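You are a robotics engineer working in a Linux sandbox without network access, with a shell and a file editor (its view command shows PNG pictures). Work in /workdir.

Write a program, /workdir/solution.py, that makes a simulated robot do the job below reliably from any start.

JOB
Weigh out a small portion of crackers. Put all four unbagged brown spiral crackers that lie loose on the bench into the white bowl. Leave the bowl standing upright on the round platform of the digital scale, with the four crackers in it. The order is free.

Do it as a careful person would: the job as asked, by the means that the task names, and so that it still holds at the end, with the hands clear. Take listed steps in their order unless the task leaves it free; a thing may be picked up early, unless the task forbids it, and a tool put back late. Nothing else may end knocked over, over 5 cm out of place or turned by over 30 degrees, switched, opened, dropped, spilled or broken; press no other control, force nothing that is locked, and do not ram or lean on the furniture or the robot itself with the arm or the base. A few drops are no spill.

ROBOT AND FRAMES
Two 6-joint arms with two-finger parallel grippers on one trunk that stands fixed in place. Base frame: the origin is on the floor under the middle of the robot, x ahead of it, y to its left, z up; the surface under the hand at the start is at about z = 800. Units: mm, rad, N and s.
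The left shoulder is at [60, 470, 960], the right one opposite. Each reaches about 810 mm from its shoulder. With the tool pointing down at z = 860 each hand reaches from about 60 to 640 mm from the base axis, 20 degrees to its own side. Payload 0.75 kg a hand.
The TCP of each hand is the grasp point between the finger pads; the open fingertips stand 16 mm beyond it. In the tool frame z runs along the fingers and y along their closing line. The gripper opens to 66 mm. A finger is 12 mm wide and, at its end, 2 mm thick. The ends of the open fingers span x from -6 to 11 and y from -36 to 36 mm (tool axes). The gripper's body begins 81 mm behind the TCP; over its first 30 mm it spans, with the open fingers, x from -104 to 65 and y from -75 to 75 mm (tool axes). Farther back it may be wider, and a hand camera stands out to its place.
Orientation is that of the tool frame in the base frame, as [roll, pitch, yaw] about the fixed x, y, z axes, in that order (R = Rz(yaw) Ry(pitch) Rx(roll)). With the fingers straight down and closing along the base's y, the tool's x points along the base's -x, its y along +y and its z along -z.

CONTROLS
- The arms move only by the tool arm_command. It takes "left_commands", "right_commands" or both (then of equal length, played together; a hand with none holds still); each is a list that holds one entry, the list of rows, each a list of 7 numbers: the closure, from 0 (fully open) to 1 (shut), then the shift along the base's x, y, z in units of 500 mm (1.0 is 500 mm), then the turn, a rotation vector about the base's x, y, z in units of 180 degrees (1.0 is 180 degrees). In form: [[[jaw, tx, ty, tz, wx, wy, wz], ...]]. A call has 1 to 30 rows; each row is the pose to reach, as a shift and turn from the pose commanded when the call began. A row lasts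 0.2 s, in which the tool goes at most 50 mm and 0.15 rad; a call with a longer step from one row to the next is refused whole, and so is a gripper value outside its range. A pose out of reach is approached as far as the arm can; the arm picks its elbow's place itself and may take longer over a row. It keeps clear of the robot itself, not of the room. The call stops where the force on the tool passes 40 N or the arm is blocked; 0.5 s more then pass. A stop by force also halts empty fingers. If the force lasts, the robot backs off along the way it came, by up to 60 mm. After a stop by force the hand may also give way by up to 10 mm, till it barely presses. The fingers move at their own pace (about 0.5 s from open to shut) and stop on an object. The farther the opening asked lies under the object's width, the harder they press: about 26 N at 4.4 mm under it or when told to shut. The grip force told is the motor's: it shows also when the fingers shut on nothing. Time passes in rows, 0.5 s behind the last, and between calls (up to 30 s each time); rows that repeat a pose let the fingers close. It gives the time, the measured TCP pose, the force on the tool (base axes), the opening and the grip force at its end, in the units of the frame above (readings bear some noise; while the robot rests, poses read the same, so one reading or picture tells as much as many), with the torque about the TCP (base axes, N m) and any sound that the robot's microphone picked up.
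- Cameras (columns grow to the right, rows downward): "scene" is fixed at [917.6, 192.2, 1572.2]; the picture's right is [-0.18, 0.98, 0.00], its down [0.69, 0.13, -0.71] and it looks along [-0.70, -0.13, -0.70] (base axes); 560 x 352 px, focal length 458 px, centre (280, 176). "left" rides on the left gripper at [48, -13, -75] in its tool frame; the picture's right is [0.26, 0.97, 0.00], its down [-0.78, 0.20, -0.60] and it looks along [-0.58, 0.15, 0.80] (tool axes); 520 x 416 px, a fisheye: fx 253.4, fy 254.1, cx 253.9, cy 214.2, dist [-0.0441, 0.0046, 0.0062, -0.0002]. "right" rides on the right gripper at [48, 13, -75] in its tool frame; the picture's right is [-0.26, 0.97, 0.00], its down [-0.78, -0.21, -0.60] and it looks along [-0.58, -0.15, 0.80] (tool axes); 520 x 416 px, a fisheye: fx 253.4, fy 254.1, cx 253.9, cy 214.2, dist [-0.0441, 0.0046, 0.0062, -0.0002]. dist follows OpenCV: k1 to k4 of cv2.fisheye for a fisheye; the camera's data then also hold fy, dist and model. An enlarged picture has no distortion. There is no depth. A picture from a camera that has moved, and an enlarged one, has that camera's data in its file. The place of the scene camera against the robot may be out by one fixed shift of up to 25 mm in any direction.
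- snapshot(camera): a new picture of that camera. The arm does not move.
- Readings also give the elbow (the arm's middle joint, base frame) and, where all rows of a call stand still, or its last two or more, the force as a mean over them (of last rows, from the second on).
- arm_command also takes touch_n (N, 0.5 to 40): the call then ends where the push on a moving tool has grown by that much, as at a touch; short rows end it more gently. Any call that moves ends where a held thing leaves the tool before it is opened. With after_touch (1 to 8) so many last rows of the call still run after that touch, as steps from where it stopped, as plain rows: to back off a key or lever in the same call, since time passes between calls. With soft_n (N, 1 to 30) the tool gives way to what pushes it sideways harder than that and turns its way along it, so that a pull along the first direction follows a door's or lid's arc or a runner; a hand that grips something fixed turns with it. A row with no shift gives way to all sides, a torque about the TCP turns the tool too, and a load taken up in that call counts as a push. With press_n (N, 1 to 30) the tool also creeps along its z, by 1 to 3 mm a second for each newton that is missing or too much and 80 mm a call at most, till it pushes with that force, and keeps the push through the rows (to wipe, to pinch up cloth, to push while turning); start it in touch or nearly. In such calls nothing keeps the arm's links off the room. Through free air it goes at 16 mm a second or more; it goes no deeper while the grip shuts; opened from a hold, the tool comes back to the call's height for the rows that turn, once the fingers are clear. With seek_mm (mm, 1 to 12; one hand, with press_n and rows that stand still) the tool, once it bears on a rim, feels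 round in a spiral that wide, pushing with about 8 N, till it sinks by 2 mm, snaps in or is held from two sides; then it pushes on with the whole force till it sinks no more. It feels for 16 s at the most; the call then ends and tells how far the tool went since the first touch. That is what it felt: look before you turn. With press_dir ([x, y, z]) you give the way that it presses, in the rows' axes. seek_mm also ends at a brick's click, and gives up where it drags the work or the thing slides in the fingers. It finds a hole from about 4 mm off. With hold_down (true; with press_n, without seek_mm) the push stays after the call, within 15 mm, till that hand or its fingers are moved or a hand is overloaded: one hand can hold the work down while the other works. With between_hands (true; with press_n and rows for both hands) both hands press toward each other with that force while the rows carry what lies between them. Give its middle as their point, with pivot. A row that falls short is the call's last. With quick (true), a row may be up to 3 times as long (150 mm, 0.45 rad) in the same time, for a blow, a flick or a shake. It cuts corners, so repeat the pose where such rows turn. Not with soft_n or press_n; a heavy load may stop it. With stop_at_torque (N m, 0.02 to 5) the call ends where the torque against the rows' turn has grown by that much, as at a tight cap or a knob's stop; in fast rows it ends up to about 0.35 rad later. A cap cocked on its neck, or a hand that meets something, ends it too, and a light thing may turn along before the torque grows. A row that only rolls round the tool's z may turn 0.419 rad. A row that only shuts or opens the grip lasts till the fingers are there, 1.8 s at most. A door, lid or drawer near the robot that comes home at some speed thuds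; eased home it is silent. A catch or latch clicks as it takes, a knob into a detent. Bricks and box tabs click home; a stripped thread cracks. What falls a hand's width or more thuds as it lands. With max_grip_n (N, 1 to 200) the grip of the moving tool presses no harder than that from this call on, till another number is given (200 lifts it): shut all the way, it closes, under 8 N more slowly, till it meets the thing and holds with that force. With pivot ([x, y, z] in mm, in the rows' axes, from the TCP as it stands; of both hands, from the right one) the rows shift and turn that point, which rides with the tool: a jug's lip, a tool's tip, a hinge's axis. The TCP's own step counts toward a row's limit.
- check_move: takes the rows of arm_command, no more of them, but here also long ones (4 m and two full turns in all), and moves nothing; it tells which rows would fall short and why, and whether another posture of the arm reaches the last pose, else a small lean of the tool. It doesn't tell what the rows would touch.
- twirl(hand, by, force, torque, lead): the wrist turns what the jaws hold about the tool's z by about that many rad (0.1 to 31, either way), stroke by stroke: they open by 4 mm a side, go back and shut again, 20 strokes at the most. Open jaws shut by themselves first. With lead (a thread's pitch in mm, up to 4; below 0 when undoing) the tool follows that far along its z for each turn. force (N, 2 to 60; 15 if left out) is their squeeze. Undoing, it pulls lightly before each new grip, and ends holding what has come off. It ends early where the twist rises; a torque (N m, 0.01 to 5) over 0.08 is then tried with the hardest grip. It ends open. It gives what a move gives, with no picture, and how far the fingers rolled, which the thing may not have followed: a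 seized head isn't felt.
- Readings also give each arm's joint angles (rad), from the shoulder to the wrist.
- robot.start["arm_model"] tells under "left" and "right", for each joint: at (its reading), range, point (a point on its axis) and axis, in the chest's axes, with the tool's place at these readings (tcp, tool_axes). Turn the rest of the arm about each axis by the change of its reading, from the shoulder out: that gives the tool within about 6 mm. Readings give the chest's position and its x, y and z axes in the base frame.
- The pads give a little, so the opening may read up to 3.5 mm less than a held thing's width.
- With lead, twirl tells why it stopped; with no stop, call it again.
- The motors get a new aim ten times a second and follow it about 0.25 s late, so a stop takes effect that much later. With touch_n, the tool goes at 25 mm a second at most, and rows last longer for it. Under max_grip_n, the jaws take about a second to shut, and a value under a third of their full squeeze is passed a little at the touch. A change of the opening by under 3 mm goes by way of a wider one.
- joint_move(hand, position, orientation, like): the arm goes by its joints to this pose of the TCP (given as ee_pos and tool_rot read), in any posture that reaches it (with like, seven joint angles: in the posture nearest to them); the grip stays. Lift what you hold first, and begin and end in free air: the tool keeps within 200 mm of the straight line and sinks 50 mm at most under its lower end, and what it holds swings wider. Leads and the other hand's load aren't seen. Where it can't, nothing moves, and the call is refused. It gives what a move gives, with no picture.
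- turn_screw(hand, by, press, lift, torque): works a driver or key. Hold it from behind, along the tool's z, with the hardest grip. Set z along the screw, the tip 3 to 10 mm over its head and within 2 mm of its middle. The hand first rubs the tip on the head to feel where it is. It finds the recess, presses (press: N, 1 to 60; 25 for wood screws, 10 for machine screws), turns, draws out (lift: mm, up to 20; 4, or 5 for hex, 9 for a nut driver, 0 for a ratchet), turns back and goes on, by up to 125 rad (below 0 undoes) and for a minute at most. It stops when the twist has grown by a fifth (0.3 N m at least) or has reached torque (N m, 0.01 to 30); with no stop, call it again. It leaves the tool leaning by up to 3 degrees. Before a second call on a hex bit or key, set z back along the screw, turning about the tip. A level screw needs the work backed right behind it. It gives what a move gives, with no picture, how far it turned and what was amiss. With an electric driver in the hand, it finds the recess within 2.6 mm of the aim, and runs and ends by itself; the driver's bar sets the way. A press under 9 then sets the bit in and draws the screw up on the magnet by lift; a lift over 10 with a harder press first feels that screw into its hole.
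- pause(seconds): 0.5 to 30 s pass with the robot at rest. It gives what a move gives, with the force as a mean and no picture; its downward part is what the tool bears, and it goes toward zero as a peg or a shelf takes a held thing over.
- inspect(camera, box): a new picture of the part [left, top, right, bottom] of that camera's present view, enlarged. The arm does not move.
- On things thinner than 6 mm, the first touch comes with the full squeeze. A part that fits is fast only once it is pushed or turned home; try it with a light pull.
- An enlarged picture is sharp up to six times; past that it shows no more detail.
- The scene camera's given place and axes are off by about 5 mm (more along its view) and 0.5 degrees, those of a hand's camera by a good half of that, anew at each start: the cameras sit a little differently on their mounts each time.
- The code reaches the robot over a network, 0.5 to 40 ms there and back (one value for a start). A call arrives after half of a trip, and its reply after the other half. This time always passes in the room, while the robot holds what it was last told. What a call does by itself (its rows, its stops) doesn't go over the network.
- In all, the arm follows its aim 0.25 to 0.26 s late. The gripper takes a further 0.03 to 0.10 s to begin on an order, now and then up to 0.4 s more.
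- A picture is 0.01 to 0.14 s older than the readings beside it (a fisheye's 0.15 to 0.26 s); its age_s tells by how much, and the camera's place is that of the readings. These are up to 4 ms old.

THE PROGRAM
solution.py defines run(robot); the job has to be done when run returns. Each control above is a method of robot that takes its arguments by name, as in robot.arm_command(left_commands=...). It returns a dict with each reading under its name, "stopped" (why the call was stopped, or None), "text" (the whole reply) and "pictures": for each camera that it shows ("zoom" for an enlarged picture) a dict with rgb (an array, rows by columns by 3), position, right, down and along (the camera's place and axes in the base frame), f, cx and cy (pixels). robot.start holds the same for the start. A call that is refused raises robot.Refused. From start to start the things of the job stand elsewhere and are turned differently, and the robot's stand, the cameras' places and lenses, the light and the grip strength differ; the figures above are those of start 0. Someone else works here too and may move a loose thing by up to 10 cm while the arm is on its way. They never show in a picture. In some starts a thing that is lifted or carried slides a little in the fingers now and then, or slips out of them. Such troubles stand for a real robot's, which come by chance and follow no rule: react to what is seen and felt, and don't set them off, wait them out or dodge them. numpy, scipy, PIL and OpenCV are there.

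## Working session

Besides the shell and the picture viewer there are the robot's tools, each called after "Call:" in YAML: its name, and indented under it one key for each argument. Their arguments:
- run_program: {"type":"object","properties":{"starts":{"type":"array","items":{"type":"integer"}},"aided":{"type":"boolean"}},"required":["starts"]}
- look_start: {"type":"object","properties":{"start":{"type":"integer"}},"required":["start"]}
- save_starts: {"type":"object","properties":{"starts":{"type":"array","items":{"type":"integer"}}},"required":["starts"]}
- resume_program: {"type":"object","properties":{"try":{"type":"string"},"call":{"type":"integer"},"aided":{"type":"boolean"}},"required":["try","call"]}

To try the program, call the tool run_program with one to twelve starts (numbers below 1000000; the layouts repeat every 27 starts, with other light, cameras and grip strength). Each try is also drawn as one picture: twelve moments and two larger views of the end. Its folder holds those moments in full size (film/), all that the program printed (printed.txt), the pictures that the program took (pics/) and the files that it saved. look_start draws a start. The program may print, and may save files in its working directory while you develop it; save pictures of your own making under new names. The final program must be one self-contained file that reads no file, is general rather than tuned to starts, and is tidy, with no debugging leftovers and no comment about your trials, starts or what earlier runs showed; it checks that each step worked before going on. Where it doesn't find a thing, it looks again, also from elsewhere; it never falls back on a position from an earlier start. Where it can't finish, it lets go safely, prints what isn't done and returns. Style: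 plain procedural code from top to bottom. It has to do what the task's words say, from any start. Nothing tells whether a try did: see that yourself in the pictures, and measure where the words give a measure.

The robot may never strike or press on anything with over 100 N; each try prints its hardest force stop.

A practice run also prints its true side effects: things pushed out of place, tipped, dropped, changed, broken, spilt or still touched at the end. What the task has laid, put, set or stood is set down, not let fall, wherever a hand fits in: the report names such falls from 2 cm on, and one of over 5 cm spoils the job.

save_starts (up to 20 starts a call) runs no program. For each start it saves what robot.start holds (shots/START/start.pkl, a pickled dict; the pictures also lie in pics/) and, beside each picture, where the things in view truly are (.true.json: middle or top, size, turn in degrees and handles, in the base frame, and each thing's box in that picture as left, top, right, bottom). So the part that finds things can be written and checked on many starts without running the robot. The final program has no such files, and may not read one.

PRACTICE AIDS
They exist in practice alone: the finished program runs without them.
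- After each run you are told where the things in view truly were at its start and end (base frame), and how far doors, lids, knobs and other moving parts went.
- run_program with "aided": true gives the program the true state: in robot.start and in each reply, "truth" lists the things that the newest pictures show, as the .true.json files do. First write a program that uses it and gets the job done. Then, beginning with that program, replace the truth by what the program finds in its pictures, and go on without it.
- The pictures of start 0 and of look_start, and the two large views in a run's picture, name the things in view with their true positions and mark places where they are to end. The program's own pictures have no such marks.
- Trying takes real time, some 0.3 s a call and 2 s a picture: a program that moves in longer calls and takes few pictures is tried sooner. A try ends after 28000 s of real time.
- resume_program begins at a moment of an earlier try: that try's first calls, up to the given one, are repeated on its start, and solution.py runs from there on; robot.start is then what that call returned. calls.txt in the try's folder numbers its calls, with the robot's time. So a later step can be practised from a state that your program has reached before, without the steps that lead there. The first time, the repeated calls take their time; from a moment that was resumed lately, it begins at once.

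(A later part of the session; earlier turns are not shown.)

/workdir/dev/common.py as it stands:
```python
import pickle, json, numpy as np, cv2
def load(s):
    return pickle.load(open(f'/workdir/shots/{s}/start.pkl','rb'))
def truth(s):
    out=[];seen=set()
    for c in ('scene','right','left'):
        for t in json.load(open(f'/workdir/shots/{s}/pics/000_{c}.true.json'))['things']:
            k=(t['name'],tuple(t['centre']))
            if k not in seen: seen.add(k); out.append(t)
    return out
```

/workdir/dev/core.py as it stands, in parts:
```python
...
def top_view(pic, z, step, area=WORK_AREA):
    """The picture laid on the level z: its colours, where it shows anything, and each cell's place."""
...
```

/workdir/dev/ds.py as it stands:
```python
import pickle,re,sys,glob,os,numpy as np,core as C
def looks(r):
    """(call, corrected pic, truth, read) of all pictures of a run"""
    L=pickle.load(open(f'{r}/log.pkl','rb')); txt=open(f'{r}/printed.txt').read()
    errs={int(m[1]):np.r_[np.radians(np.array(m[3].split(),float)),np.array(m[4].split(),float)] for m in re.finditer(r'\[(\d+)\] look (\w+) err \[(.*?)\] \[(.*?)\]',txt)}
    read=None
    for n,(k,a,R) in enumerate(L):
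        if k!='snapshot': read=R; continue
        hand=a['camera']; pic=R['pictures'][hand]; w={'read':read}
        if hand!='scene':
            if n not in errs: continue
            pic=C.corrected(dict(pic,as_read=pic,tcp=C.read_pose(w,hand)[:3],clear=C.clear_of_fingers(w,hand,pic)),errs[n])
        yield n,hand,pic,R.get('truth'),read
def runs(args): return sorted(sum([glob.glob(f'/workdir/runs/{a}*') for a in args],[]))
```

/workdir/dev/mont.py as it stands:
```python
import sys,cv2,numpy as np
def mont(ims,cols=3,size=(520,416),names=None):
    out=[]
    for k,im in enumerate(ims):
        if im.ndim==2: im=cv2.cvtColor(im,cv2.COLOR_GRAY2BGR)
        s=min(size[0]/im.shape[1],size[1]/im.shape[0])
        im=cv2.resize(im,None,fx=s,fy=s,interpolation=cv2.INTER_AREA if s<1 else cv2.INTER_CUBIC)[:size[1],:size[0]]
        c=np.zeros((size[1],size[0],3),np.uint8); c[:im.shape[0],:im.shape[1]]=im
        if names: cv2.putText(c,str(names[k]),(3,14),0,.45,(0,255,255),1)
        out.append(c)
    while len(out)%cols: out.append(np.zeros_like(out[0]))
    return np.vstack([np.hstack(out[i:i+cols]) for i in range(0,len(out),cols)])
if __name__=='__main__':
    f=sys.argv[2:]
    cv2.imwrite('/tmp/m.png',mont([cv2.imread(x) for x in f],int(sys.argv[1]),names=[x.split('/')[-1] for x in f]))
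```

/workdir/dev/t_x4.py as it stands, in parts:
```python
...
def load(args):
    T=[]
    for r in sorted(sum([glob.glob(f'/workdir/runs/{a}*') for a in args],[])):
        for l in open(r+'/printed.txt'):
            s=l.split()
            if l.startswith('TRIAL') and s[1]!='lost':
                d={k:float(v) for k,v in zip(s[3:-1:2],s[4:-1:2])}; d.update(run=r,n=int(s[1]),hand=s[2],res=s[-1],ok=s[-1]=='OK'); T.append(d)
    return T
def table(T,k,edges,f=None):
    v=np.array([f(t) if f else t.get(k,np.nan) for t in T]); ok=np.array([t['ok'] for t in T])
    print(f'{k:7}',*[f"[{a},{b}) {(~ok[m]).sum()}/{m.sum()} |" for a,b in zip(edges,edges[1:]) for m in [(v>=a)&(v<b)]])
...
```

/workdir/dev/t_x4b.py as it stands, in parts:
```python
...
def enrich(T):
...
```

```bash
cd /workdir/dev; cat > t_x6.py <<'E'
from t_x4b import *
T=enrich(load(sys.argv[1:])); pickle.dump(T,open('/tmp/T.pkl','wb'))
print(len(T),{r:sum(t['res']==r for t in T) for r in('OK','FAIL','STOP')})
for sel in (lambda t:abs(t['dyaw'])<26, lambda t:abs(t['dyaw'])>=26):
  for m in('squirt','stay'):
    print(m); U=[dict(t,ok=t['mode']!=m) for t in T if sel(t)]
    table(U,'to',[-9,0,6]);table(U,'grip',[0,1.5,2.5,4]);table(U,'lean',[-20,-12,-8,-4,1,4.5,8,12,20]);table(U,'size',[37,38,41,42,45])
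    table(U,'dyaw',[0,13,26,45,70,91],lambda t:abs(t['dyaw']))
for t in T:
    if not t['ok'] and (abs(t['lean'])<7.5 or t['mode']=='squirt'): print(t['run'][-2:],t['n'],t['hand'],t['size'],*[f"{k} {t.get(k,np.nan):.{d}f}" for k,d in(('to',0),('grip',0),('lean',1),('ahead',0),('roll',1),('dyaw',0),('up',1),('dz',1),('w',0))],[t.get(k) for k in('gap','gap1','gap2','gap3')],t['a'][:2],t['b'][:2],t['res'])
E
python3 t_x6.py 018; grep -h "^DRAG" ../runs/018*/printed.txt | sort -k5,5 -k7,7 -k9,9n | cut -c6-
```

```text
235 {'OK': 126, 'FAIL': 73, 'STOP': 36}
squirt
to      [-9,0) 9/93 | [0,6) 11/99 |
grip    [0,1.5) 6/56 | [1.5,2.5) 4/54 | [2.5,4) 10/82 |
lean    [-20,-12) 2/16 | [-12,-8) 4/19 | [-8,-4) 2/28 | [-4,1) 2/40 | [1,4.5) 4/27 | [4.5,8) 4/23 | [8,12) 1/23 | [12,20) 1/16 |
size    [37,38) 2/42 | [38,41) 7/56 | [41,42) 8/37 | [42,45) 3/57 |
dyaw    [0,13) 8/88 | [13,26) 12/104 | [26,45) 0/0 | [45,70) 0/0 | [70,91) 0/0 |
stay
to      [-9,0) 29/93 | [0,6) 31/99 |
grip    [0,1.5) 14/56 | [1.5,2.5) 17/54 | [2.5,4) 29/82 |
lean    [-20,-12) 10/16 | [-12,-8) 7/19 | [-8,-4) 1/28 | [-4,1) 7/40 | [1,4.5) 6/27 | [4.5,8) 4/23 | [8,12) 13/23 | [12,20) 12/16 |
size    [37,38) 12/42 | [38,41) 20/56 | [41,42) 8/37 | [42,45) 20/57 |
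dyaw    [0,13) 23/88 | [13,26) 37/104 | [26,45) 0/0 | [45,70) 0/0 | [70,91) 0/0 |
squirt
to      [-9,0) 7/26 | [0,6) 5/17 |
grip    [0,1.5) 8/13 | [1.5,2.5) 3/18 | [2.5,4) 1/12 |
lean    [-20,-12) 1/5 | [-12,-8) 1/6 | [-8,-4) 0/2 | [-4,1) 3/9 | [1,4.5) 1/5 | [4.5,8) 2/5 | [8,12) 3/9 | [12,20) 1/2 |
size    [37,38) 6/9 | [38,41) 2/12 | [41,42) 2/7 | [42,45) 2/15 |
dyaw    [0,13) 0/0 | [13,26) 0/0 | [26,45) 6/13 | [45,70) 3/17 | [70,91) 3/13 |
stay
to      [-9,0) 13/26 | [0,6) 4/17 |
grip    [0,1.5) 2/13 | [1.5,2.5) 9/18 | [2.5,4) 6/12 |
lean    [-20,-12) 4/5 | [-12,-8) 5/6 | [-8,-4) 0/2 | [-4,1) 0/9 | [1,4.5) 0/5 | [4.5,8) 2/5 | [8,12) 5/9 | [12,20) 1/2 |
size    [37,38) 2/9 | [38,41) 7/12 | [41,42) 2/7 | [42,45) 6/15 |
dyaw    [0,13) 0/0 | [13,26) 0/0 | [26,45) 3/13 | [45,70) 7/17 | [70,91) 7/13 |
13 194 r 44 to -1 grip 3 lean -10.2 ahead 1 roll 0.1 dyaw -20 up -0.1 dz 0.1 w 42 [0.0, 0.0, 0.0, 0.0] (-67, -215) (-67, -215) FAIL
13 237 r 37 to -1 grip 3 lean 5.8 ahead -1 roll 0.1 dyaw 21 up 0.0 dz 0.5 w 37 [0.0, 0.0, 0.0, 0.0] (-42, -15) (-42, -15) FAIL
13 305 r 37 to -1 grip 1 lean 9.9 ahead -4 roll -0.3 dyaw 42 up -0.2 dz 2.1 w 43 [18.7, 18.5, 0.0, 0.0] (16, 0) (16, 1) FAIL
13 325 r 37 to -1 grip 3 lean 2.8 ahead -2 roll 0.2 dyaw -74 up 0.1 dz 0.2 w 52 [0.0, 0.0, 0.0, 0.0] (30, 6) (30, 6) FAIL
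13 342 r 37 to 1 grip 3 lean -0.9 ahead -2 roll -0.0 dyaw 15 up 0.1 dz 2.0 w 37 [28.1, 21.4, 0.0, 0.0] (0, 0) (0, 2) FAIL
13 405 r 37 to 1 grip 3 lean -0.8 ahead 2 roll 0.1 dyaw 13 up 0.1 dz -0.1 w 37 [33.2, 33.0, 0.0, 0.0] (0, 1) (-3, 8) FAIL
13 491 r 41 to 1 grip 2 lean 6.1 ahead 2 roll 0.1 dyaw 46 up 0.0 dz 0.1 w 46 [0.0, 0.0, 0.0, 0.0] (40, -1) (40, -1) FAIL
13 619 r 41 to -1 grip 3 lean -10.0 ahead -2 roll 0.2 dyaw 17 up 0.3 dz 0.0 w 42 [0.0, 0.0, 0.0, 0.0] (-76, -7) (-76, -7) FAIL
13 646 r 41 to -1 grip 2 lean 0.0 ahead -2 roll -0.5 dyaw 41 up 0.0 dz 0.1 w 44 [0.0, 0.0, 0.0, 0.0] (-33, 0) (-33, 0) FAIL
13 665 r 41 to 1 grip 1 lean 3.0 ahead -4 roll 0.0 dyaw 2 up 0.0 dz 0.6 w 41 [0.0, 0.0, 0.0, 0.0] (27, -7) (27, -7) FAIL
13 685 r 41 to -1 grip 2 lean 2.8 ahead -3 roll -0.1 dyaw 20 up 0.0 dz 1.2 w 42 [37.1, 37.1, 0.0, 0.0] (0, 2) (0, 6) FAIL
13 808 l 40 to 1 grip 1 lean -5.5 ahead -1 roll 0.2 dyaw 12 up 0.2 dz 0.1 w 40 [0.0, 0.0, 0.0, 0.0] (36, 0) (36, 0) FAIL
13 849 l 40 to 1 grip 1 lean 13.8 ahead -1 roll -0.3 dyaw -19 up 0.3 dz 0.4 w 42 [24.5, 20.6, 0.0, 0.0] (18, 0) (18, 0) FAIL
13 975 l 40 to -1 grip 1 lean 10.5 ahead -4 roll 0.2 dyaw 23 up 0.5 dz 0.1 w 43 [0.0, 0.0, 0.0, 0.0] (56, -22) (56, -22) FAIL
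14 521 r 44 to -1 grip 2 lean 3.6 ahead -4 roll -0.1 dyaw -4 up 0.1 dz 2.1 w 43 [37.6, 37.6, 0.2, 0.2] (0, 0) (0, 0) FAIL
14 662 r 41 to -1 grip 3 lean -0.2 ahead 1 roll 0.4 dyaw -24 up 0.5 dz 0.3 w 43 [0.0, 0.0, 0.0, 0.0] (-28, 10) (-29, 9) FAIL
14 806 l 40 to -1 grip 3 lean 6.2 ahead -0 roll 0.3 dyaw 23 up 0.1 dz 0.5 w 42 [39.4, 34.3, 0.0, 0.0] (1, -3) (3, -4) FAIL
14 1066 l 40 to 1 grip 2 lean 3.2 ahead -1 roll 0.3 dyaw 15 up 0.1 dz 0.2 w 40 [0.0, 0.0, 0.0, 0.0] (34, 0) (34, 0) FAIL
20 37 r 37 to 1 grip 2 lean -0.7 ahead -1 roll -0.1 dyaw -89 up 0.1 dz 0.3 w 53 [0.0, 0.0, 0.0, 0.0] (-56, -8) (-56, -8) FAIL
20 153 r 37 to -1 grip 1 lean 6.3 ahead -2 roll -0.0 dyaw 43 up -0.1 dz -0.2 w 44 [0.0, 0.0, 0.0, 0.0] (36, 6) (36, 6) FAIL
20 238 r 37 to -1 grip 1 lean -0.9 ahead -3 roll 0.0 dyaw -88 up -0.0 dz 0.4 w 53 [0.0, 0.0, 0.0, 0.0] (29, -4) (29, -4) FAIL
20 323 r 44 to 1 grip 2 lean -5.7 ahead -1 roll 0.1 dyaw 10 up 0.0 dz 0.2 w 43 [0.0, 0.0, 0.0, 0.0] (-36, 1) (-36, 1) FAIL
20 436 r 44 to -1 grip 3 lean 3.3 ahead 0 roll -0.2 dyaw 22 up 0.1 dz 1.4 w 43 [34.6, 34.5, 0.0, 0.0] (1, 0) (1, 2) FAIL
20 454 r 44 to -1 grip 2 lean 5.7 ahead 2 roll 0.5 dyaw -3 up 0.1 dz 2.4 w 42 [19.3, 0.0, 0.0, 0.0] (0, 5) (0, 4) FAIL
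20 520 r 44 to -1 grip 2 lean 3.5 ahead -3 roll -0.3 dyaw -3 up -0.1 dz 1.2 w 43 [31.3, 31.3, 0.0, 0.0] (0, 0) (0, 0) FAIL
20 641 r 41 to -1 grip 2 lean 6.1 ahead -3 roll 0.5 dyaw -4 up -0.1 dz 0.2 w 41 [0.0, 0.0, 0.0, 0.0] (65, -20) (65, -20) FAIL
20 768 r 41 to -1 grip 3 lean -14.0 ahead -0 roll -0.4 dyaw -3 up -0.3 dz 0.3 w 39 [0.0, 0.0, 0.0, 0.0] (-28, 0) (-28, 0) FAIL
20 1112 l 40 to 1 grip 1 lean -13.8 ahead -3 roll 0.0 dyaw 43 up -0.1 dz 0.5 w 48 [25.9, 25.9, 0.0, 0.0] (-22, 0) (-23, 1) FAIL
20 1176 l 40 to -1 grip 3 lean 3.1 ahead -3 roll -0.0 dyaw -4 up 0.2 dz -0.0 w 40 [0.0, 0.0, 0.0, 0.0] (39, 5) (39, 5) FAIL
20 1194 l 40 to -1 grip 3 lean 6.3 ahead -3 roll -0.0 dyaw -45 up 0.1 dz 3.1 w 47 [36.3, 36.3, 0.0, 0.0] (1, 1) (0, 1) FAIL
21 106 r 44 to 1 grip 1 lean 10.0 ahead 0 roll -0.1 dyaw -36 up 0.3 dz 0.1 w 46 [0.0, 0.0, 0.0, 0.0] (-34, 0) (-34, 0) FAIL
21 403 r 41 to -1 grip 2 lean -0.6 ahead -1 roll 0.0 dyaw -19 up -0.1 dz 1.0 w 40 [34.6, 34.6, 0.0, 0.0] (0, -2) (0, 0) FAIL
21 919 l 40 to -1 grip 1 lean 6.1 ahead -3 roll -0.0 dyaw 13 up 0.3 dz 0.6 w 40 [0.0, 0.0, 0.0, 0.0] (33, 0) (33, 0) FAIL
21 966 l 40 to 1 grip 3 lean 6.2 ahead -1 roll -0.1 dyaw 23 up 0.1 dz nan w nan [None, None, None, None] (24, 5) (26, 5) STOP
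24 94 r 44 to -1 grip 3 lean 6.0 ahead -2 roll 0.1 dyaw 11 up 0.0 dz 1.2 w 44 [42.9, None, None, None] (0, -1) (3, 0) STOP
24 112 r 44 to -1 grip 2 lean 2.9 ahead -2 roll 0.0 dyaw -4 up 0.2 dz 0.7 w 41 [38.9, 38.7, 0.0, 0.0] (0, 3) (0, 3) FAIL
24 159 r 44 to 1 grip 1 lean -9.8 ahead -3 roll -0.2 dyaw 44 up -0.1 dz 0.4 w 46 [0.0, 0.0, 0.0, 0.0] (32, 4) (32, 4) FAIL
24 499 r 37 to 1 grip 2 lean -10.5 ahead -3 roll -0.0 dyaw 0 up 0.2 dz -0.1 w 36 [35.0, 35.0, None, None] (0, 0) (-126, -1) STOP
24 730 r 41 to 1 grip 1 lean -9.8 ahead -2 roll 0.1 dyaw 10 up 0.2 dz -0.4 w 42 [0.0, 0.0, 0.0, 0.0] (-39, 1) (-39, 1) FAIL
24 749 r 41 to 1 grip 3 lean 3.2 ahead 1 roll 0.3 dyaw 21 up -0.0 dz -0.1 w 43 [0.0, 0.0, 0.0, 0.0] (33, 13) (33, 13) FAIL
24 791 r 41 to 1 grip 3 lean -0.8 ahead -4 roll 0.4 dyaw 15 up 0.0 dz 0.2 w 42 [0.0, 0.0, 0.0, 0.0] (41, 16) (41, 16) FAIL
24 848 l 40 to 1 grip 3 lean 5.6 ahead -2 roll -0.0 dyaw 14 up -0.3 dz 0.5 w 39 [39.6, 39.6, 6.2, 6.2] (0, -1) (1, 1) FAIL
24 910 l 40 to 1 grip 2 lean 3.1 ahead -4 roll 0.3 dyaw 16 up -0.1 dz 0.1 w 39 [37.4, 37.4, 0.0, 0.0] (0, 0) (0, -2) FAIL
24 929 l 40 to -1 grip 3 lean -0.9 ahead -1 roll 0.3 dyaw 1 up -0.1 dz 0.6 w 40 [35.6, 35.6, 0.0, 0.0] (0, 3) (0, 1) FAIL
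24 946 l 40 to 1 grip 2 lean -0.9 ahead -1 roll 0.4 dyaw 22 up 0.1 dz 0.9 w 41 [37.4, 37.4, 6.6, 6.6] (0, 1) (0, 0) FAIL
24 1021 l 40 to 1 grip 2 lean -0.8 ahead -0 roll 0.3 dyaw 23 up 0.8 dz 0.8 w 41 [32.8, 24.0, 0.0, 0.0] (0, 9) (0, 10) FAIL
t4 35 r 37 to -1 grip 1 lean 14.0 ahead -1 roll -0.3 dyaw 54 up 0.1 dz 0.2 w 47 [0.0, 0.0, 0.0, 0.0] (55, 0) (55, 0) FAIL
t4 263 r 44 to 1 grip 1 lean -5.9 ahead 1 roll 0.7 dyaw -24 up 0.1 dz 0.8 w 45 [35.9, 35.6, 0.0, 0.0] (-3, 3) (-4, 1) FAIL
t4 531 r 44 to 1 grip 3 lean -13.9 ahead -1 roll 0.3 dyaw 23 up 0.0 dz 0.9 w 44 [0.0, 0.0, 0.0, 0.0] (-22, -4) (-22, -4) FAIL
t4 551 r 44 to -1 grip 3 lean -0.9 ahead 1 roll -0.2 dyaw 10 up 0.0 dz 0.0 w 45 [44.8, 44.8, None, None] (0, 0) (0, 0) STOP
t4 910 l 40 to -1 grip 1 lean 10.1 ahead -3 roll -0.3 dyaw 65 up 0.1 dz 0.5 w 51 [0.0, 0.0, 0.0, 0.0] (72, -4) (72, -4) FAIL
t4 934 l 40 to -1 grip 2 lean 5.7 ahead -4 roll 0.2 dyaw 79 up 0.3 dz 3.0 w 54 [31.6, 31.6, 0.0, 0.0] (-8, -5) (-6, -2) FAIL
1045 l rake 0 press 0 lean 8 dist 340 touch 3.5 (5 z -0.2 F 7 c 4) (17 z -0.2 F 6 c 16) (28 z -0.3 F 6 c 28) (40 z -0.3 F 6 c 39) [-36.  15.   0.]
380 r rake 0 press 0 lean 8 dist 379 touch -1.6 (6 z 0.2 F 8 c 5) (16 z 0.3 F 8 c 16) (27 z 0.3 F 8 c 27) (38 z 0.4 F 8 c 38) [-32. -21.   0.]
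590 r rake 0 press 0 lean 8 dist 444 touch -1.5 (5 z 0.3 F 9 c 6) (16 z 0.4 F 9 c 17) (26 z 0.8 F 10 c 27) (38 z 0.9 F 8 c 39) [-28. -27.   0.]
595 r rake 0 press 0 lean 8 dist 550 touch -0.5 (5 z 0.2 F 9 c 4) (16 z 0.2 F 9 c 15) (27 z 0.3 F 9 c 26) (37 z 0.5 F 9 c 37) [-27. -25.   0.]
427 r rake 0 press 0 lean 14 dist 376 touch 1.9 (4 z -0.2 F 6 c 4) (15 z -0.3 F 6 c 15) (27 z -0.2 F 5 c 27) (38 z -0.1 F 5 c 37) [-27. -26.   0.]
446 r rake 0 press 0 lean 14 dist 490 touch 1.0 (5 z -0.1 F 9 c 4) (16 z 0.2 F 8 c 16) (26 z 0.7 F 9 c 26) (36 z 0.2 F 9 c 36) [-29. -22.   0.]
627 r rake 0 press 0 lean 14 dist 616 touch 0.3 (7 z -0.6 F 9 c 7) (18 z -0.1 F 9 c 18) (29 z -0.5 F 9 c 29) (39 z -0.3 F 9 c 40) [-32. -24.   0.]
677 r rake 0 press 0 lean 14 dist 550 touch 0.4 (7 z 0.0 F 8 c 7) (18 z 0.2 F 9 c 18) (28 z 0.4 F 9 c 28) (38 z 0.6 F 9 c 38) [-28. -25.   0.]
744 l rake 0 press 0 lean 14 dist 392 touch 3.1 (4 z -0.2 F 8 c 4) (16 z -0.1 F 7 c 16) (26 z -0.2 F 7 c 26) (38 z -0.3 F 7 c 38) [-38.   6.   0.]
769 l rake 0 press 0 lean 14 dist 405 touch 8.6 (3 z 0.2 F 8 c 2) (13 z 0.0 F 9 c 13) (25 z -0.2 F 8 c 24) (36 z -0.2 F 8 c 35) [-35.   5.   0.]
1152 l rake 0 press 2 lean 8 dist 341 touch 2.3 (5 z -0.2 F 7 c 5) (14 z -0.3 F 10 c 14) (24 z -0.4 F 10 c 24) (35 z -0.5 F 10 c 35) [-33.  13.   0.]
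306 r rake 0 press 2 lean 8 dist 373 touch -0.5 (5 z 0.0 F 8 c 6) (15 z -0.1 F 9 c 14) (25 z 0.3 F 9 c 25) (36 z 0.1 F 10 c 35) [-25. -25.   0.]
470 r rake 0 press 2 lean 8 dist 311 touch 1.5 (7 z -0.1 F 9 c 7) (16 z -0.1 F 10 c 15) (27 z -0.3 F 10 c 26) (36 z -0.1 F 9 c 36) [-31. -19.   0.]
541 r rake 0 press 2 lean 8 dist 376 touch 1.5 (5 z -0.3 F 7 c 4) (15 z -0.3 F 9 c 13) (25 z -0.4 F 9 c 25) (36 z -0.2 F 9 c 35) [-24. -25.   0.]
662 r rake 0 press 2 lean 8 dist 474 touch 1.7 (7 z -0.3 F 8 c 6) (17 z -0.2 F 9 c 17) (27 z -0.2 F 8 c 28) (38 z -0.2 F 9 c 38) [-25. -28.   0.]
934 l rake 0 press 2 lean 8 dist 337 touch 2.0 (6 z 0.0 F 7 c 5) (16 z 0.1 F 9 c 15) (26 z 0.2 F 10 c 26) (37 z 0.1 F 9 c 37) [-34.  14.   0.]
693 r rake 0 press 2 lean 14 dist 465 touch 2.5 (6 z -0.1 F 7 c 5) (16 z 0.0 F 8 c 15) (26 z -0.0 F 8 c 26) (37 z -0.2 F 8 c 37) [-29. -23.   0.]
361 r rake 1 press 0 lean 8 dist 444 touch 1.3 (3 z 0.5 F 6 c 0) (14 z 0.3 F 7 c 0) (26 z 0.5 F 7 c 9) (36 z 0.3 F 7 c 18) [-15. -11.   0.]
487 r rake 1 press 0 lean 8 dist 445 touch -0.3 (1 z 0.4 F 5 c 0) (13 z 0.4 F 5 c 2) (23 z 0.5 F 5 c 12) (33 z 0.8 F 6 c 22) [-18. -13.   0.]
809 r rake 1 press 0 lean 8 dist 467 touch 3.5 (2 z 0.5 F 5 c 0) (14 z 0.3 F 5 c 9) (25 z 0.3 F 5 c 21) (35 z 0.1 F 4 c 28) [-21. -19.   0.]
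825 l rake 1 press 0 lean 8 dist 457 touch 2.1 (2 z 0.1 F 7 c 0) (13 z 0.1 F 6 c 6) (24 z -0.3 F 6 c 16) (35 z -0.3 F 6 c 27) [-26.   7.   0.]
983 l rake 1 press 0 lean 8 dist 494 touch 5.6 (5 z 0.1 F 12 c 5) (16 z -0.2 F 12 c 16) (27 z -0.3 F 12 c 27) (37 z -0.6 F 12 c 37) [-34.  15.   0.]
568 r rake 1 press 0 lean 14 dist 485 touch 1.2 (4 z 0.3 F 6 c 0) (15 z 0.3 F 5 c 8) (25 z 0.3 F 5 c 20) (35 z 0.4 F 5 c 30) [-22. -20.   0.]
719 l rake 1 press 0 lean 14 dist 483 touch 2.3 (2 z 0.0 F 5 c 0) (12 z -0.1 F 5 c 7) (24 z -0.4 F 5 c 17) (35 z -0.6 F 4 c 27) [-23.  16.   0.]
953 l rake 1 press 0 lean 14 dist 429 touch 0.4 (4 z -0.7 F 8 c 5) (15 z -1.0 F 9 c 16) (25 z -1.2 F 8 c 26) (39 z -2.6 F 6 c 39) [-34.  20.   0.]
386 r rake 1 press 0 lean 20 dist 447 touch -0.1 (3 z -0.0 F 5 c 0) (13 z -0.1 F 4 c 2) (24 z -0.2 F 4 c 11) (34 z -0.1 F 4 c 21) [-19.  -9.   0.]
498 r rake 1 press 2 lean 8 dist 453 touch 0.6 (4 z 0.1 F 5 c 1) (13 z 0.3 F 7 c 8) (24 z 0.2 F 7 c 18) (34 z 0.2 F 7 c 28) [-26. -12.   0.]
660 l rake 1 press 2 lean 8 dist 402 touch 0.4 (3 z 0.3 F 5 c 0) (11 z 0.1 F 7 c 1) (22 z 0.2 F 8 c 11) (32 z 0.5 F 8 c 21) [-20.   7.   0.]
853 l rake 1 press 2 lean 14 dist 491 touch -3.1 (5 z -0.0 F 5 c 2) (12 z -0.3 F 7 c 11) (22 z -0.4 F 7 c 18) (33 z -0.4 F 8 c 28) [-24.  15.   0.]
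864 l rake 1 press 2 lean 14 dist 392 touch -1.9 (3 z 0.1 F 4 c 0) (10 z 0.1 F 8 c 3) (20 z -0.1 F 8 c 11) (30 z 0.3 F 9 c 20) [-20.   3.   0.]
563 r rake 1 press 2 lean 20 dist 468 touch 1.6 (3 z 0.1 F 4 c 0) (11 z -0.0 F 6 c 0) (21 z 0.3 F 7 c 9) (32 z 0.6 F 8 c 19) [-15. -11.   0.]
```

```bash
cd /workdir/dev; python3 t_q.py /tmp/Q2.pkl 017 018 >/dev/null; cat > t_q4.py <<'E'
import pickle,numpy as np,cv2,sys
from mont import mont
G=[g for f in sys.argv[1:] for g in pickle.load(open(f,'rb')) if -7<g['lean']<4 and g['grip']<9 and g['to']<5 and abs(g['roll'])<1]
rot=lambda a:np.array([[np.cos(a),-np.sin(a)],[np.sin(a),np.cos(a)]])
ims=[];k=5.5;h=36
for g in G: g['mode']='ok' if g['ok'] and abs(g['ds'])<4 else 'moved' if g['ok'] else 'squirt' if np.hypot(g['ds'],g['dy'])>12 else 'stay'
col={'ok':(0,170,0),'moved':(0,200,230),'squirt':(0,0,255),'stay':(255,0,0)}
for mode in (0,1):
  for size in (37,40,41,44):
    GG=[g for g in G if g['size']==size]
    if mode==0:
        acc=np.zeros((int(2*h*k),)*2)
        for g in GG:
            m=g['pts'].mean(0); p=(g['pts']-m)@rot(g['rel']).T; a=np.zeros_like(acc); q=np.clip(((p+h)*k).astype(int),0,len(a)-1); a[q[:,1],q[:,0]]=1
            acc+=cv2.morphologyEx(a,cv2.MORPH_CLOSE,np.ones((11,11)))
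        im=np.repeat((255-90*acc/len(GG))[...,None],3,2).astype(np.uint8)
        for g in GG:
            m=g['pts'].mean(0)
            seg=(np.array([[-1,-30],[-1,30]])-m)@rot(g['rel']).T; q=((seg+h)*k).astype(int)
            cv2.line(im,q[0],q[1],col[g['mode']],1,cv2.LINE_AA)
    else:
        im=np.full((400,400,3),255,np.uint8); cv2.line(im,(200,0),(200,400),(200,)*3); cv2.line(im,(0,200),(400,200),(200,)*3)
        for g in GG:
            sg=1 if abs(g['rel'])<np.pi/2 else -1; a=np.degrees((g['rel']+np.pi/2)%np.pi-np.pi/2); s=(-1-g['pts'][:,0].mean())*sg
            p=np.array([200+a*4.5,200-s*18]); cv2.circle(im,p.astype(int),5,col[g['mode']],-1)
            if g['ok']: cv2.line(im,p.astype(int),(p+[-np.degrees(g['turn'])*4.5,g['ds']*sg*18]).astype(int),col[g['mode']])
            if g['mode']=='squirt': cv2.line(im,p.astype(int),(p+[0,np.sign(g['ds'])*sg*18]).astype(int),col[g['mode']],2)
    ims.append(im)
cv2.imwrite('/tmp/m.png',mont(ims,4,(400,400)))
E
python3 t_q4.py /tmp/Q.pkl /tmp/Q2.pkl; python3 - <<'E'
import pickle
T=pickle.load(open('/tmp/T.pkl','rb'))
r=T[0]['run']; L=pickle.load(open(r+'/log.pkl','rb'))
for t in T[:30]:
    n=t['n']; h={'l':'left','r':'right'}[t['hand']]
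    print(t['grip'],L[n-1][2][h+'_finger_gap'],L[n][2][h+'_finger_gap'],round(L[n][2]['time_s']-L[n-1][2]['time_s'],1),end=' | ')
E
```

```text
2.0 54.1 39.1 2.3 | 3.0 51.0 41.7 1.9 | 1.0 51.9 44.5 3.1 | 3.0 55.1 41.8 2.1 | 1.0 52.0 44.5 1.5 | 2.0 50.8 40.1 2.0 | 2.0 58.5 46.9 1.9 | 3.0 51.9 0.0 4.1 | 1.0 45.1 35.9 1.7 | 3.0 46.9 0.0 3.7 | 3.0 45.1 34.9 2.2 | 1.0 46.8 35.5 1.7 | 1.0 53.4 18.7 5.9 | 3.0 62.1 0.0 4.9 | 3.0 46.9 28.1 5.9 | 1.0 48.6 34.5 6.0 | 2.0 49.0 15.5 5.9 | 3.0 46.9 33.2 6.0 | 3.0 45.1 26.0 6.2 | 3.0 52.0 38.1 2.2 | 2.0 55.9 0.0 4.5 | 2.0 52.0 42.7 1.7 | 1.0 52.9 38.8 2.2 | 2.0 62.1 47.1 2.6 | 3.0 52.0 0.0 4.3 | 2.0 54.1 0.0 4.3 | 1.0 50.7 0.0 3.9 | 2.0 51.9 37.1 5.9 | 3.0 50.0 38.4 1.9 | 1.0 50.2 41.0 1.7 | 
```

View /tmp/m.png

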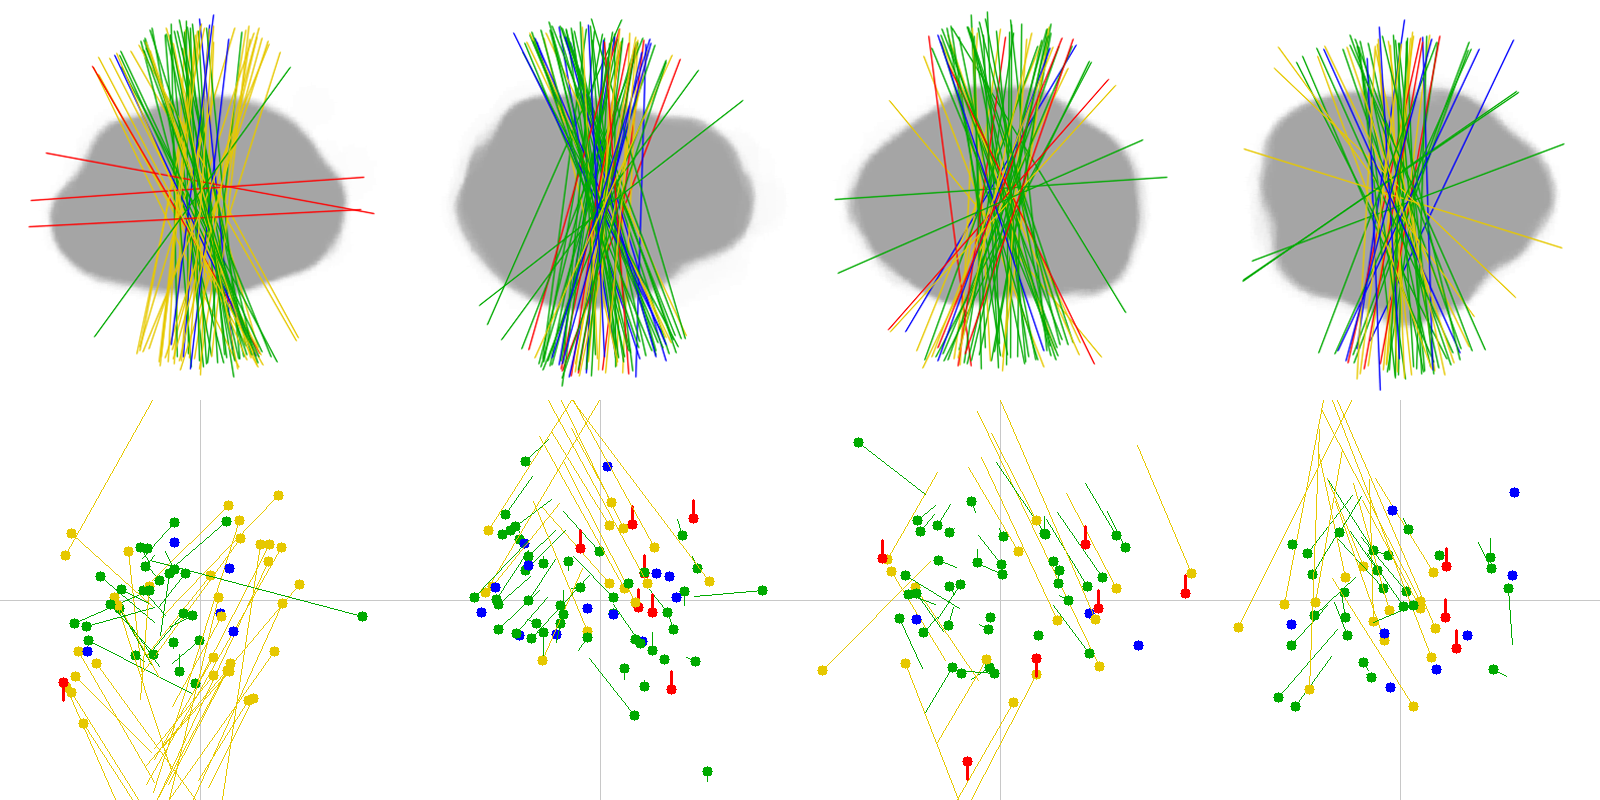

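```bash
cd /workdir/dev; cat > t_q5.py <<'E'
import pickle,numpy as np,cv2,sys
from scipy.stats import rankdata
from scipy import ndimage
from t_x4 import table
G=[g for f in sys.argv[1:] for g in pickle.load(open(f,'rb')) if -7<g['lean']<7 and g['grip']<13 and g['to']<7]
for g in G: g['mode']='ok' if g['ok'] and abs(g['ds'])<5 else 'moved' if g['ok'] else 'squirt' if np.hypot(g['ds'],g['dy'])>12 else 'stay'
print(len(G),{m:sum(g['mode']==m for g in G) for m in('ok','moved','squirt','stay')})
def hullpts(p):
    h=cv2.convexHull(p.astype(np.float32))[:,0]; return np.vstack([np.linspace(a,b,int(np.linalg.norm(a-b)*2)+2) for a,b in zip(h,np.roll(h,1,0))])
S=np.arange(-16,16.1,2); A=np.radians(np.arange(-30,31,5))
def Wmap(p,half=6):
    u=p[:,:1]*np.cos(A)+p[:,1:]*np.sin(A); v=-p[:,:1]*np.sin(A)+p[:,1:]*np.cos(A)
    m=abs(u[:,None,:]-S[:,None])<half
    return np.where(m,v[:,None],-99).max(0)-np.where(m,v[:,None],99).min(0)
def auc(f,y):
    r=rankdata(f); return (r[y].mean()-(y.sum()+1)/2)/(~y).sum()
mode=np.array([g['mode'] for g in G])
for nm in 'ho':
    W=np.array([Wmap((hullpts(g['pts']) if nm=='h' else g['pts'])+[1,0]) for g in G]); c=W[:,8,6]
    F={'width':c-np.array([g['size'] for g in G])}
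    for ds in (0,1,2,3,5,7):
        for da in (0,1,2,4,6):
            if ds or da: F[f'drop {2*ds} {5*da}']=c-W[:,8-ds:9+ds,6-da:7+da].min((1,2))
    for ds in (1,3,5):
        F[f'slope {2*ds}']=abs(W[:,8+ds,6]-W[:,8-ds,6]); F[f'slope* {2*ds}']=abs(W[:,8+ds,2:11].min(1)-W[:,8-ds,2:11].min(1))
    for k,f in F.items():
        m=mode!='stay'; print(nm,k,*[f"{x:.2f}" for x in(auc(f[m],mode[m]!='ok'),auc(f[m],mode[m]=='squirt'),auc(f,mode=='stay'))],end=' | ' if not k.endswith('30') else '\n')
    print()
    for k in ('drop 6 10','drop 10 20'):
      for g,f in zip(G,F[k]): g['f']=f
      for m in('moved','squirt','stay'): table([dict(g,ok=g['mode']!=m) for g in G],'f',np.percentile(F[k],[0,10,25,50,75,90,100]).round(1))
E
python3 t_q5.py /tmp/Q.pkl /tmp/Q2.pkl
```

```text
374 {'ok': 199, 'moved': 82, 'squirt': 37, 'stay': 56}
h width 0.54 0.56 0.44 | h drop 0 5 0.53 0.56 0.49 | h drop 0 10 0.54 0.59 0.50 | h drop 0 20 0.55 0.61 0.51 | h drop 0 30 0.56 0.60 0.51
h drop 2 0 0.54 0.63 0.52 | h drop 2 5 0.55 0.62 0.51 | h drop 2 10 0.55 0.62 0.51 | h drop 2 20 0.57 0.63 0.51 | h drop 2 30 0.57 0.63 0.52
h drop 4 0 0.57 0.68 0.53 | h drop 4 5 0.57 0.66 0.53 | h drop 4 10 0.57 0.65 0.52 | h drop 4 20 0.58 0.66 0.52 | h drop 4 30 0.58 0.65 0.52
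h drop 6 0 0.57 0.69 0.53 | h drop 6 5 0.58 0.67 0.53 | h drop 6 10 0.58 0.66 0.52 | h drop 6 20 0.59 0.68 0.52 | h drop 6 30 0.59 0.67 0.53
h drop 10 0 0.56 0.67 0.52 | h drop 10 5 0.55 0.67 0.51 | h drop 10 10 0.55 0.67 0.51 | h drop 10 20 0.55 0.69 0.51 | h drop 10 30 0.56 0.69 0.52
h drop 14 0 0.55 0.66 0.49 | h drop 14 5 0.54 0.65 0.49 | h drop 14 10 0.55 0.66 0.49 | h drop 14 20 0.55 0.68 0.50 | h drop 14 30 0.56 0.69 0.51
h slope 2 0.53 0.59 0.52 | h slope* 2 0.54 0.61 0.51 | h slope 6 0.57 0.68 0.53 | h slope* 6 0.55 0.61 0.52 | h slope 10 0.56 0.66 0.52 | h slope* 10 0.52 0.62 0.51 | 
f       [0.1,0.6) 7/38 | [0.6,1.2) 13/61 | [1.2,1.9) 22/91 | [1.9,2.7) 21/90 | [2.7,3.6) 13/55 | [3.6,5.3) 6/37 |
f       [0.1,0.6) 1/38 | [0.6,1.2) 6/61 | [1.2,1.9) 6/91 | [1.9,2.7) 6/90 | [2.7,3.6) 7/55 | [3.6,5.3) 10/37 |
f       [0.1,0.6) 4/38 | [0.6,1.2) 10/61 | [1.2,1.9) 15/91 | [1.9,2.7) 13/90 | [2.7,3.6) 6/55 | [3.6,5.3) 8/37 |
f       [0.5,1.9) 6/39 | [1.9,2.6) 17/49 | [2.6,3.7) 22/100 | [3.7,5.0) 21/93 | [5.0,6.4) 12/54 | [6.4,9.9) 4/38 |
f       [0.5,1.9) 2/39 | [1.9,2.6) 1/49 | [2.6,3.7) 8/100 | [3.7,5.0) 7/93 | [5.0,6.4) 6/54 | [6.4,9.9) 12/38 |
f       [0.5,1.9) 3/39 | [1.9,2.6) 8/49 | [2.6,3.7) 19/100 | [3.7,5.0) 12/93 | [5.0,6.4) 5/54 | [6.4,9.9) 9/38 |
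o width 0.53 0.54 0.44 | o drop 0 5 0.55 0.57 0.49 | o drop 0 10 0.55 0.60 0.51 | o drop 0 20 0.57 0.62 0.53 | o drop 0 30 0.57 0.61 0.52
o drop 2 0 0.55 0.62 0.51 | o drop 2 5 0.57 0.64 0.51 | o drop 2 10 0.57 0.65 0.52 | o drop 2 20 0.59 0.65 0.52 | o drop 2 30 0.59 0.65 0.51
o drop 4 0 0.58 0.66 0.54 | o drop 4 5 0.59 0.69 0.55 | o drop 4 10 0.58 0.66 0.52 | o drop 4 20 0.60 0.67 0.51 | o drop 4 30 0.59 0.66 0.52
o drop 6 0 0.59 0.69 0.53 | o drop 6 5 0.58 0.66 0.54 | o drop 6 10 0.59 0.65 0.51 | o drop 6 20 0.59 0.67 0.51 | o drop 6 30 0.58 0.67 0.53
o drop 10 0 0.55 0.63 0.51 | o drop 10 5 0.54 0.62 0.51 | o drop 10 10 0.53 0.63 0.50 | o drop 10 20 0.53 0.66 0.50 | o drop 10 30 0.54 0.66 0.50
o drop 14 0 0.53 0.61 0.48 | o drop 14 5 0.53 0.61 0.49 | o drop 14 10 0.55 0.62 0.48 | o drop 14 20 0.55 0.64 0.52 | o drop 14 30 0.56 0.66 0.53
o slope 2 0.51 0.58 0.51 | o slope* 2 0.54 0.52 0.50 | o slope 6 0.57 0.67 0.54 | o slope* 6 0.52 0.55 0.51 | o slope 10 0.55 0.63 0.53 | o slope* 10 0.50 0.59 0.49 | 
f       [0.2,0.9) 8/35 | [0.9,1.7) 11/61 | [1.7,2.4) 17/88 | [2.4,3.4) 25/97 | [3.4,4.3) 13/55 | [4.3,7.1) 8/35 |
f       [0.2,0.9) 3/35 | [0.9,1.7) 4/61 | [1.7,2.4) 5/88 | [2.4,3.4) 6/97 | [3.4,4.3) 11/55 | [4.3,7.1) 7/35 |
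f       [0.2,0.9) 4/35 | [0.9,1.7) 11/61 | [1.7,2.4) 13/88 | [2.4,3.4) 13/97 | [3.4,4.3) 8/55 | [4.3,7.1) 7/35 |
f       [1.1,2.7) 9/38 | [2.7,3.8) 16/58 | [3.8,4.8) 22/94 | [4.8,5.9) 15/89 | [5.9,7.4) 15/59 | [7.4,11.1) 5/34 |
f       [1.1,2.7) 1/38 | [2.7,3.8) 3/58 | [3.8,4.8) 11/94 | [4.8,5.9) 4/89 | [5.9,7.4) 8/59 | [7.4,11.1) 9/34 |
f       [1.1,2.7) 3/38 | [2.7,3.8) 10/58 | [3.8,4.8) 15/94 | [4.8,5.9) 14/89 | [5.9,7.4) 7/59 | [7.4,11.1) 7/34 |
```

```bash
cd /workdir/dev; python3 - <<'E'
import pickle,numpy as np
from t_x4 import table
G=pickle.load(open('/tmp/Q2.pkl','rb'))
for g in G: g['mode']='.' if g['ok'] else 'Q' if np.hypot(g['ds'],g['dy'])>12 else 'R'
U=[g for g in G if -7<g['lean']<4 and g['to']<5 and abs(g['dyaw'])<26]
for s in ('4','12','13','14','20','21','24'):
    print(s,*[f"{z}:"+''.join(g['mode'] for g in U if g['run'].endswith('start'+s) and g['size']==z) for z in (37,40,41,44)])
for g in U:
    p=g['pts']; st=p[abs(p[:,0]+1)<6,1]; g['lat']=(st.max()+st.min())/2
V=[dict(g,ok=g['mode']!='R') for g in U]
table(V,'lean',[-7,-4,-2.3,-.5,.8,2.3,4]); table(V,'lat',[-9,-3,-1.5,0,1.5,3,9]); table(V,'F',[-9,-2,-.5,1,3,9]); table(V,'grip',[0,1.5,2.5,4,6,9]);table(V,'dyaw',[0,5,10,15,20,26],lambda t:abs(t['dyaw'])); table(V,'up',[-1,0.05,.15,.35,9])
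for h in 'lr': table([v for v in V if v['hand']==h],'roll',[-2,-.45,-.25,-.05,.15,.25,.45,2])
for g in U:
    if g['mode']=='R': print(g['run'][-11:],g['n'],g['size'],'rel %.0f lat %.1f dy %.0f'%(np.degrees(g['rel']),g['lat'],g['dy']),*[f"{k} {g.get(k)}" for k in('lean','roll','side','dz','F','w','gap','gap1')])
E
```

```text
4 37:......R...... 40:......R.... 41:...R. 44:R....R
12 37:........ 40:...QRRRRR 41:...Q 44:
13 37:..R...RR 40:....Q.....Q 41:..........QR. 44:..........
14 37:.... 40:...Q 41:Q 44:.R..
20 37:.......R...... 40:...R..........Q. 41:.............. 44:.Q..RR
21 37: 40:............ 41:..........R.. 44:.Q........
24 37:...Q........... 40:..R.RRQ.RRR 41:..Q.Q 44:Q.....R.....
lean    [-7,-4) 1/28 | [-4,-2.3) 3/30 | [-2.3,-0.5) 7/68 | [-0.5,0.8) 4/42 | [0.8,2.3) 6/46 | [2.3,4) 6/25 |
lat     [-9,-3) 1/1 | [-3,-1.5) 6/20 | [-1.5,0) 9/107 | [0,1.5) 8/88 | [1.5,3) 2/18 | [3,9) 1/5 |
F       [-9,-2) 3/33 | [-2,-0.5) 6/57 | [-0.5,1) 5/48 | [1,3) 7/53 | [3,9) 6/48 |
grip    [0,1.5) 1/21 | [1.5,2.5) 10/76 | [2.5,4) 11/75 | [4,6) 2/31 | [6,9) 3/36 |
dyaw    [0,5) 7/44 | [5,10) 2/45 | [10,15) 6/46 | [15,20) 5/46 | [20,26) 7/58 |
up      [-1,0.05) 12/138 | [0.05,0.15) 12/59 | [0.15,0.35) 3/32 | [0.35,9) 0/10 |
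roll    [-2,-0.45) 0/4 | [-0.45,-0.25) 1/4 | [-0.25,-0.05) 1/22 | [-0.05,0.15) 2/18 | [0.15,0.25) 1/7 | [0.25,0.45) 5/12 | [0.45,2) 3/7 |
roll    [-2,-0.45) 1/4 | [-0.45,-0.25) 2/22 | [-0.25,-0.05) 6/53 | [-0.05,0.15) 4/52 | [0.15,0.25) 0/13 | [0.25,0.45) 0/17 | [0.45,2) 1/4 |
017_start12 639 40 rel -18 lat -0.6 dy 2 lean 1.8 roll 0.3 side 1.9 dz 1.2 F 2.3 w 43.0 gap 31.1 gap1 31.1
017_start12 675 40 rel 3 lat -0.7 dy -1 lean -2.8 roll 0.5 side -0.2 dz -0.3 F 3.9 w 39.0 gap 39.2 gap1 39.2
017_start12 692 40 rel -17 lat -1.9 dy -2 lean 1.7 roll 0.1 side 0.9 dz 1.5 F 4.6 w 42.0 gap 0.0 gap1 0.0
017_start12 713 40 rel -10 lat 1.2 dy -4 lean -1.4 roll 0.4 side 1.7 dz 0.7 F 2.1 w 40.0 gap 0.0 gap1 0.0
017_start12 733 40 rel 2 lat -0.7 dy -2 lean 0.3 roll 0.7 side 0.8 dz 1.2 F 2.9 w 39.0 gap 0.0 gap1 0.0
017_start13 455 37 rel -175 lat -1.0 dy 0 lean 0.0 roll -0.2 side 2.5 dz -0.2 F 4.9 w 37.0 gap 60.5 gap1 47.8
017_start20 260 37 rel -6 lat 2.0 dy 1 lean 1.2 roll -0.2 side 1.3 dz 0.3 F -0.7 w 35.0 gap 34.2 gap1 34.2
017_start20 807 40 rel -170 lat -0.5 dy 0 lean -2.7 roll 0.2 side 0.4 dz 0.1 F -2.0 w 38.0 gap 39.9 gap1 39.9
017_start24 821 40 rel -16 lat -0.2 dy 0 lean 1.5 roll -0.3 side 2.4 dz -0.4 F 2.6 w 41.0 gap 46.0 gap1 45.5
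017_start24 863 40 rel 13 lat -1.0 dy 5 lean 0.1 roll -0.2 side 4.0 dz -0.2 F 5.2 w 40.0 gap 42.7 gap1 28.8
017_start24 883 40 rel 157 lat 0.6 dy 0 lean 2.0 roll 0.1 side -1.5 dz -0.1 F 2.7 w 43.0 gap 50.2 gap1 39.4
/017_start4 212 37 rel 155 lat 0.2 dy 0 lean 1.9 roll -0.3 side 0.3 dz 0.0 F -1.6 w 37.0 gap 33.5 gap1 33.5
/017_start4 550 41 rel -175 lat 5.6 dy -10 lean -0.5 roll -1.5 side -0.4 dz 0.9 F 5.1 w 42.0 gap 0.0 gap1 0.0
/017_start4 885 40 rel 154 lat -1.9 dy 3 lean -3.1 roll 0.5 side 0.2 dz -0.1 F 3.6 w 42.0 gap 37.8 gap1 37.5
018_start13 342 37 rel -173 lat 0.8 dy 1 lean -0.9 roll -0.0 side -2.1 dz 2.0 F 1.4 w 37.0 gap 28.1 gap1 21.4
018_start13 405 37 rel -173 lat -3.2 dy 2 lean -0.8 roll 0.1 side 0.4 dz -0.1 F 0.7 w 37.0 gap 33.2 gap1 33.0
018_start13 685 41 rel 20 lat -1.6 dy 2 lean 2.8 roll -0.1 side -0.2 dz 1.2 F -3.0 w 42.0 gap 37.1 gap1 37.1
018_start14 521 44 rel 178 lat 0.3 dy 1 lean 3.6 roll -0.1 side 1.4 dz 2.1 F -0.3 w 43.0 gap 37.6 gap1 37.6
018_start20 436 44 rel 25 lat 0.5 dy -1 lean 3.3 roll -0.2 side -1.4 dz 1.4 F -1.7 w 43.0 gap 34.6 gap1 34.5
018_start20 520 44 rel -3 lat 2.6 dy -1 lean 3.5 roll -0.3 side -1.1 dz 1.2 F -1.0 w 43.0 gap 31.3 gap1 31.3
018_start21 403 41 rel -19 lat 0.8 dy -3 lean -0.6 roll 0.0 side -0.6 dz 1.0 F -1.4 w 40.0 gap 34.6 gap1 34.6
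018_start24 112 44 rel -2 lat -2.6 dy 3 lean 2.9 roll 0.0 side -0.9 dz 0.7 F -0.0 w 41.0 gap 38.9 gap1 38.7
018_start24 910 40 rel -165 lat -1.3 dy 0 lean 3.1 roll 0.3 side -0.2 dz 0.1 F 0.2 w 39.0 gap 37.4 gap1 37.4
018_start24 929 40 rel 177 lat -1.8 dy 4 lean -0.9 roll 0.3 side 0.5 dz 0.6 F -2.5 w 40.0 gap 35.6 gap1 35.6
018_start24 946 40 rel -163 lat -2.5 dy 2 lean -0.9 roll 0.4 side 0.8 dz 0.9 F -2.4 w 41.0 gap 37.4 gap1 37.4
/018_start4 263 44 rel 156 lat -0.5 dy 3 lean -5.9 roll 0.7 side 0.2 dz 0.8 F 2.1 w 45.0 gap 35.9 gap1 35.6
/018_start4 551 44 rel -165 lat 0.2 dy -1 lean -0.9 roll -0.2 side -0.3 dz 0.0 F -0.3 w 45.0 gap 44.8 gap1 44.8
```

```bash
cd /workdir/dev; python3 - <<'E'
import pickle,numpy as np,cv2
from t_x4 import table
G=pickle.load(open('/tmp/Q.pkl','rb'))+pickle.load(open('/tmp/Q2.pkl','rb'))
for g in G: g['mode']='.' if g['ok'] else 'Q' if np.hypot(g['ds'],g['dy'])>12 else 'R'
for h in 'lr':
  for b in ('016','017','018'):
    table([dict(g,ok=g['mode']!='R') for g in G if g['hand']==h and abs(g['lean'])<7 and b in g['run'] and g['to']<7],'roll',[-3,-.8,-.2,.2,.8,3])
from common import *
import core as C
from ds import looks
from mont import mont
D=[]
for s in range(27):
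    T=truth(s); p=[t['centre'] for t in T if t['name']=='round scale platform'][0]
    D+=[np.array(t['centre'][:2])-p[:2] for t in T if t['name']=='spiral cracker']
D=np.array(D); print(sorted(D.astype(int).tolist())[:25])
ims=[]
for n,hand,pic,T,read in list(looks('/workdir/runs/018_start13'))[:9]:
    if n in (1,3,7,9,12,13,16,17,18,19):
        c,s,P=C.top_view(pic,800,2.,((100,-700),(700,700))); im=np.clip(c*200*(.4+.6*s[...,None]),0,255).astype(np.uint8)[...,::-1].copy()
        for d in D+[480,120]: cv2.circle(im,(int((d[1]+700)/2),int((d[0]-100)/2)),2,(0,0,255),-1)
        ims.append(im)
cv2.imwrite('/tmp/m.png',mont(ims[:6],2,(700,300)))
E
```

```text
roll    [-3,-0.8) 1/4 | [-0.8,-0.2) 0/2 | [-0.2,0.2) 0/14 | [0.2,0.8) 2/10 | [0.8,3) 4/15 |
roll    [-3,-0.8) 0/0 | [-0.8,-0.2) 1/5 | [-0.2,0.2) 3/29 | [0.2,0.8) 6/15 | [0.8,3) 0/0 |
roll    [-3,-0.8) 0/0 | [-0.8,-0.2) 0/4 | [-0.2,0.2) 2/17 | [0.2,0.8) 5/15 | [0.8,3) 0/2 |
roll    [-3,-0.8) 8/18 | [-0.8,-0.2) 3/11 | [-0.2,0.2) 5/27 | [0.2,0.8) 0/7 | [0.8,3) 15/35 |
roll    [-3,-0.8) 1/1 | [-0.8,-0.2) 1/19 | [-0.2,0.2) 2/63 | [0.2,0.8) 0/17 | [0.8,3) 0/0 |
roll    [-3,-0.8) 0/0 | [-0.8,-0.2) 1/10 | [-0.2,0.2) 9/59 | [0.2,0.8) 2/27 | [0.8,3) 0/1 |
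[[-214, -295], [-209, -366], [-206, -345], [-206, -333], [-203, -342], [-202, -388], [-202, -371], [-199, -442], [-197, -456], [-195, -431], [-193, -409], [-193, -314], [-193, 170], [-191, -424], [-186, -277], [-182, -323], [-182, 203], [-180, -421], [-175, -435], [-175, -339], [-175, -332], [-174, -308], [-173, -423], [-173, 191], [-172, 202]]
```

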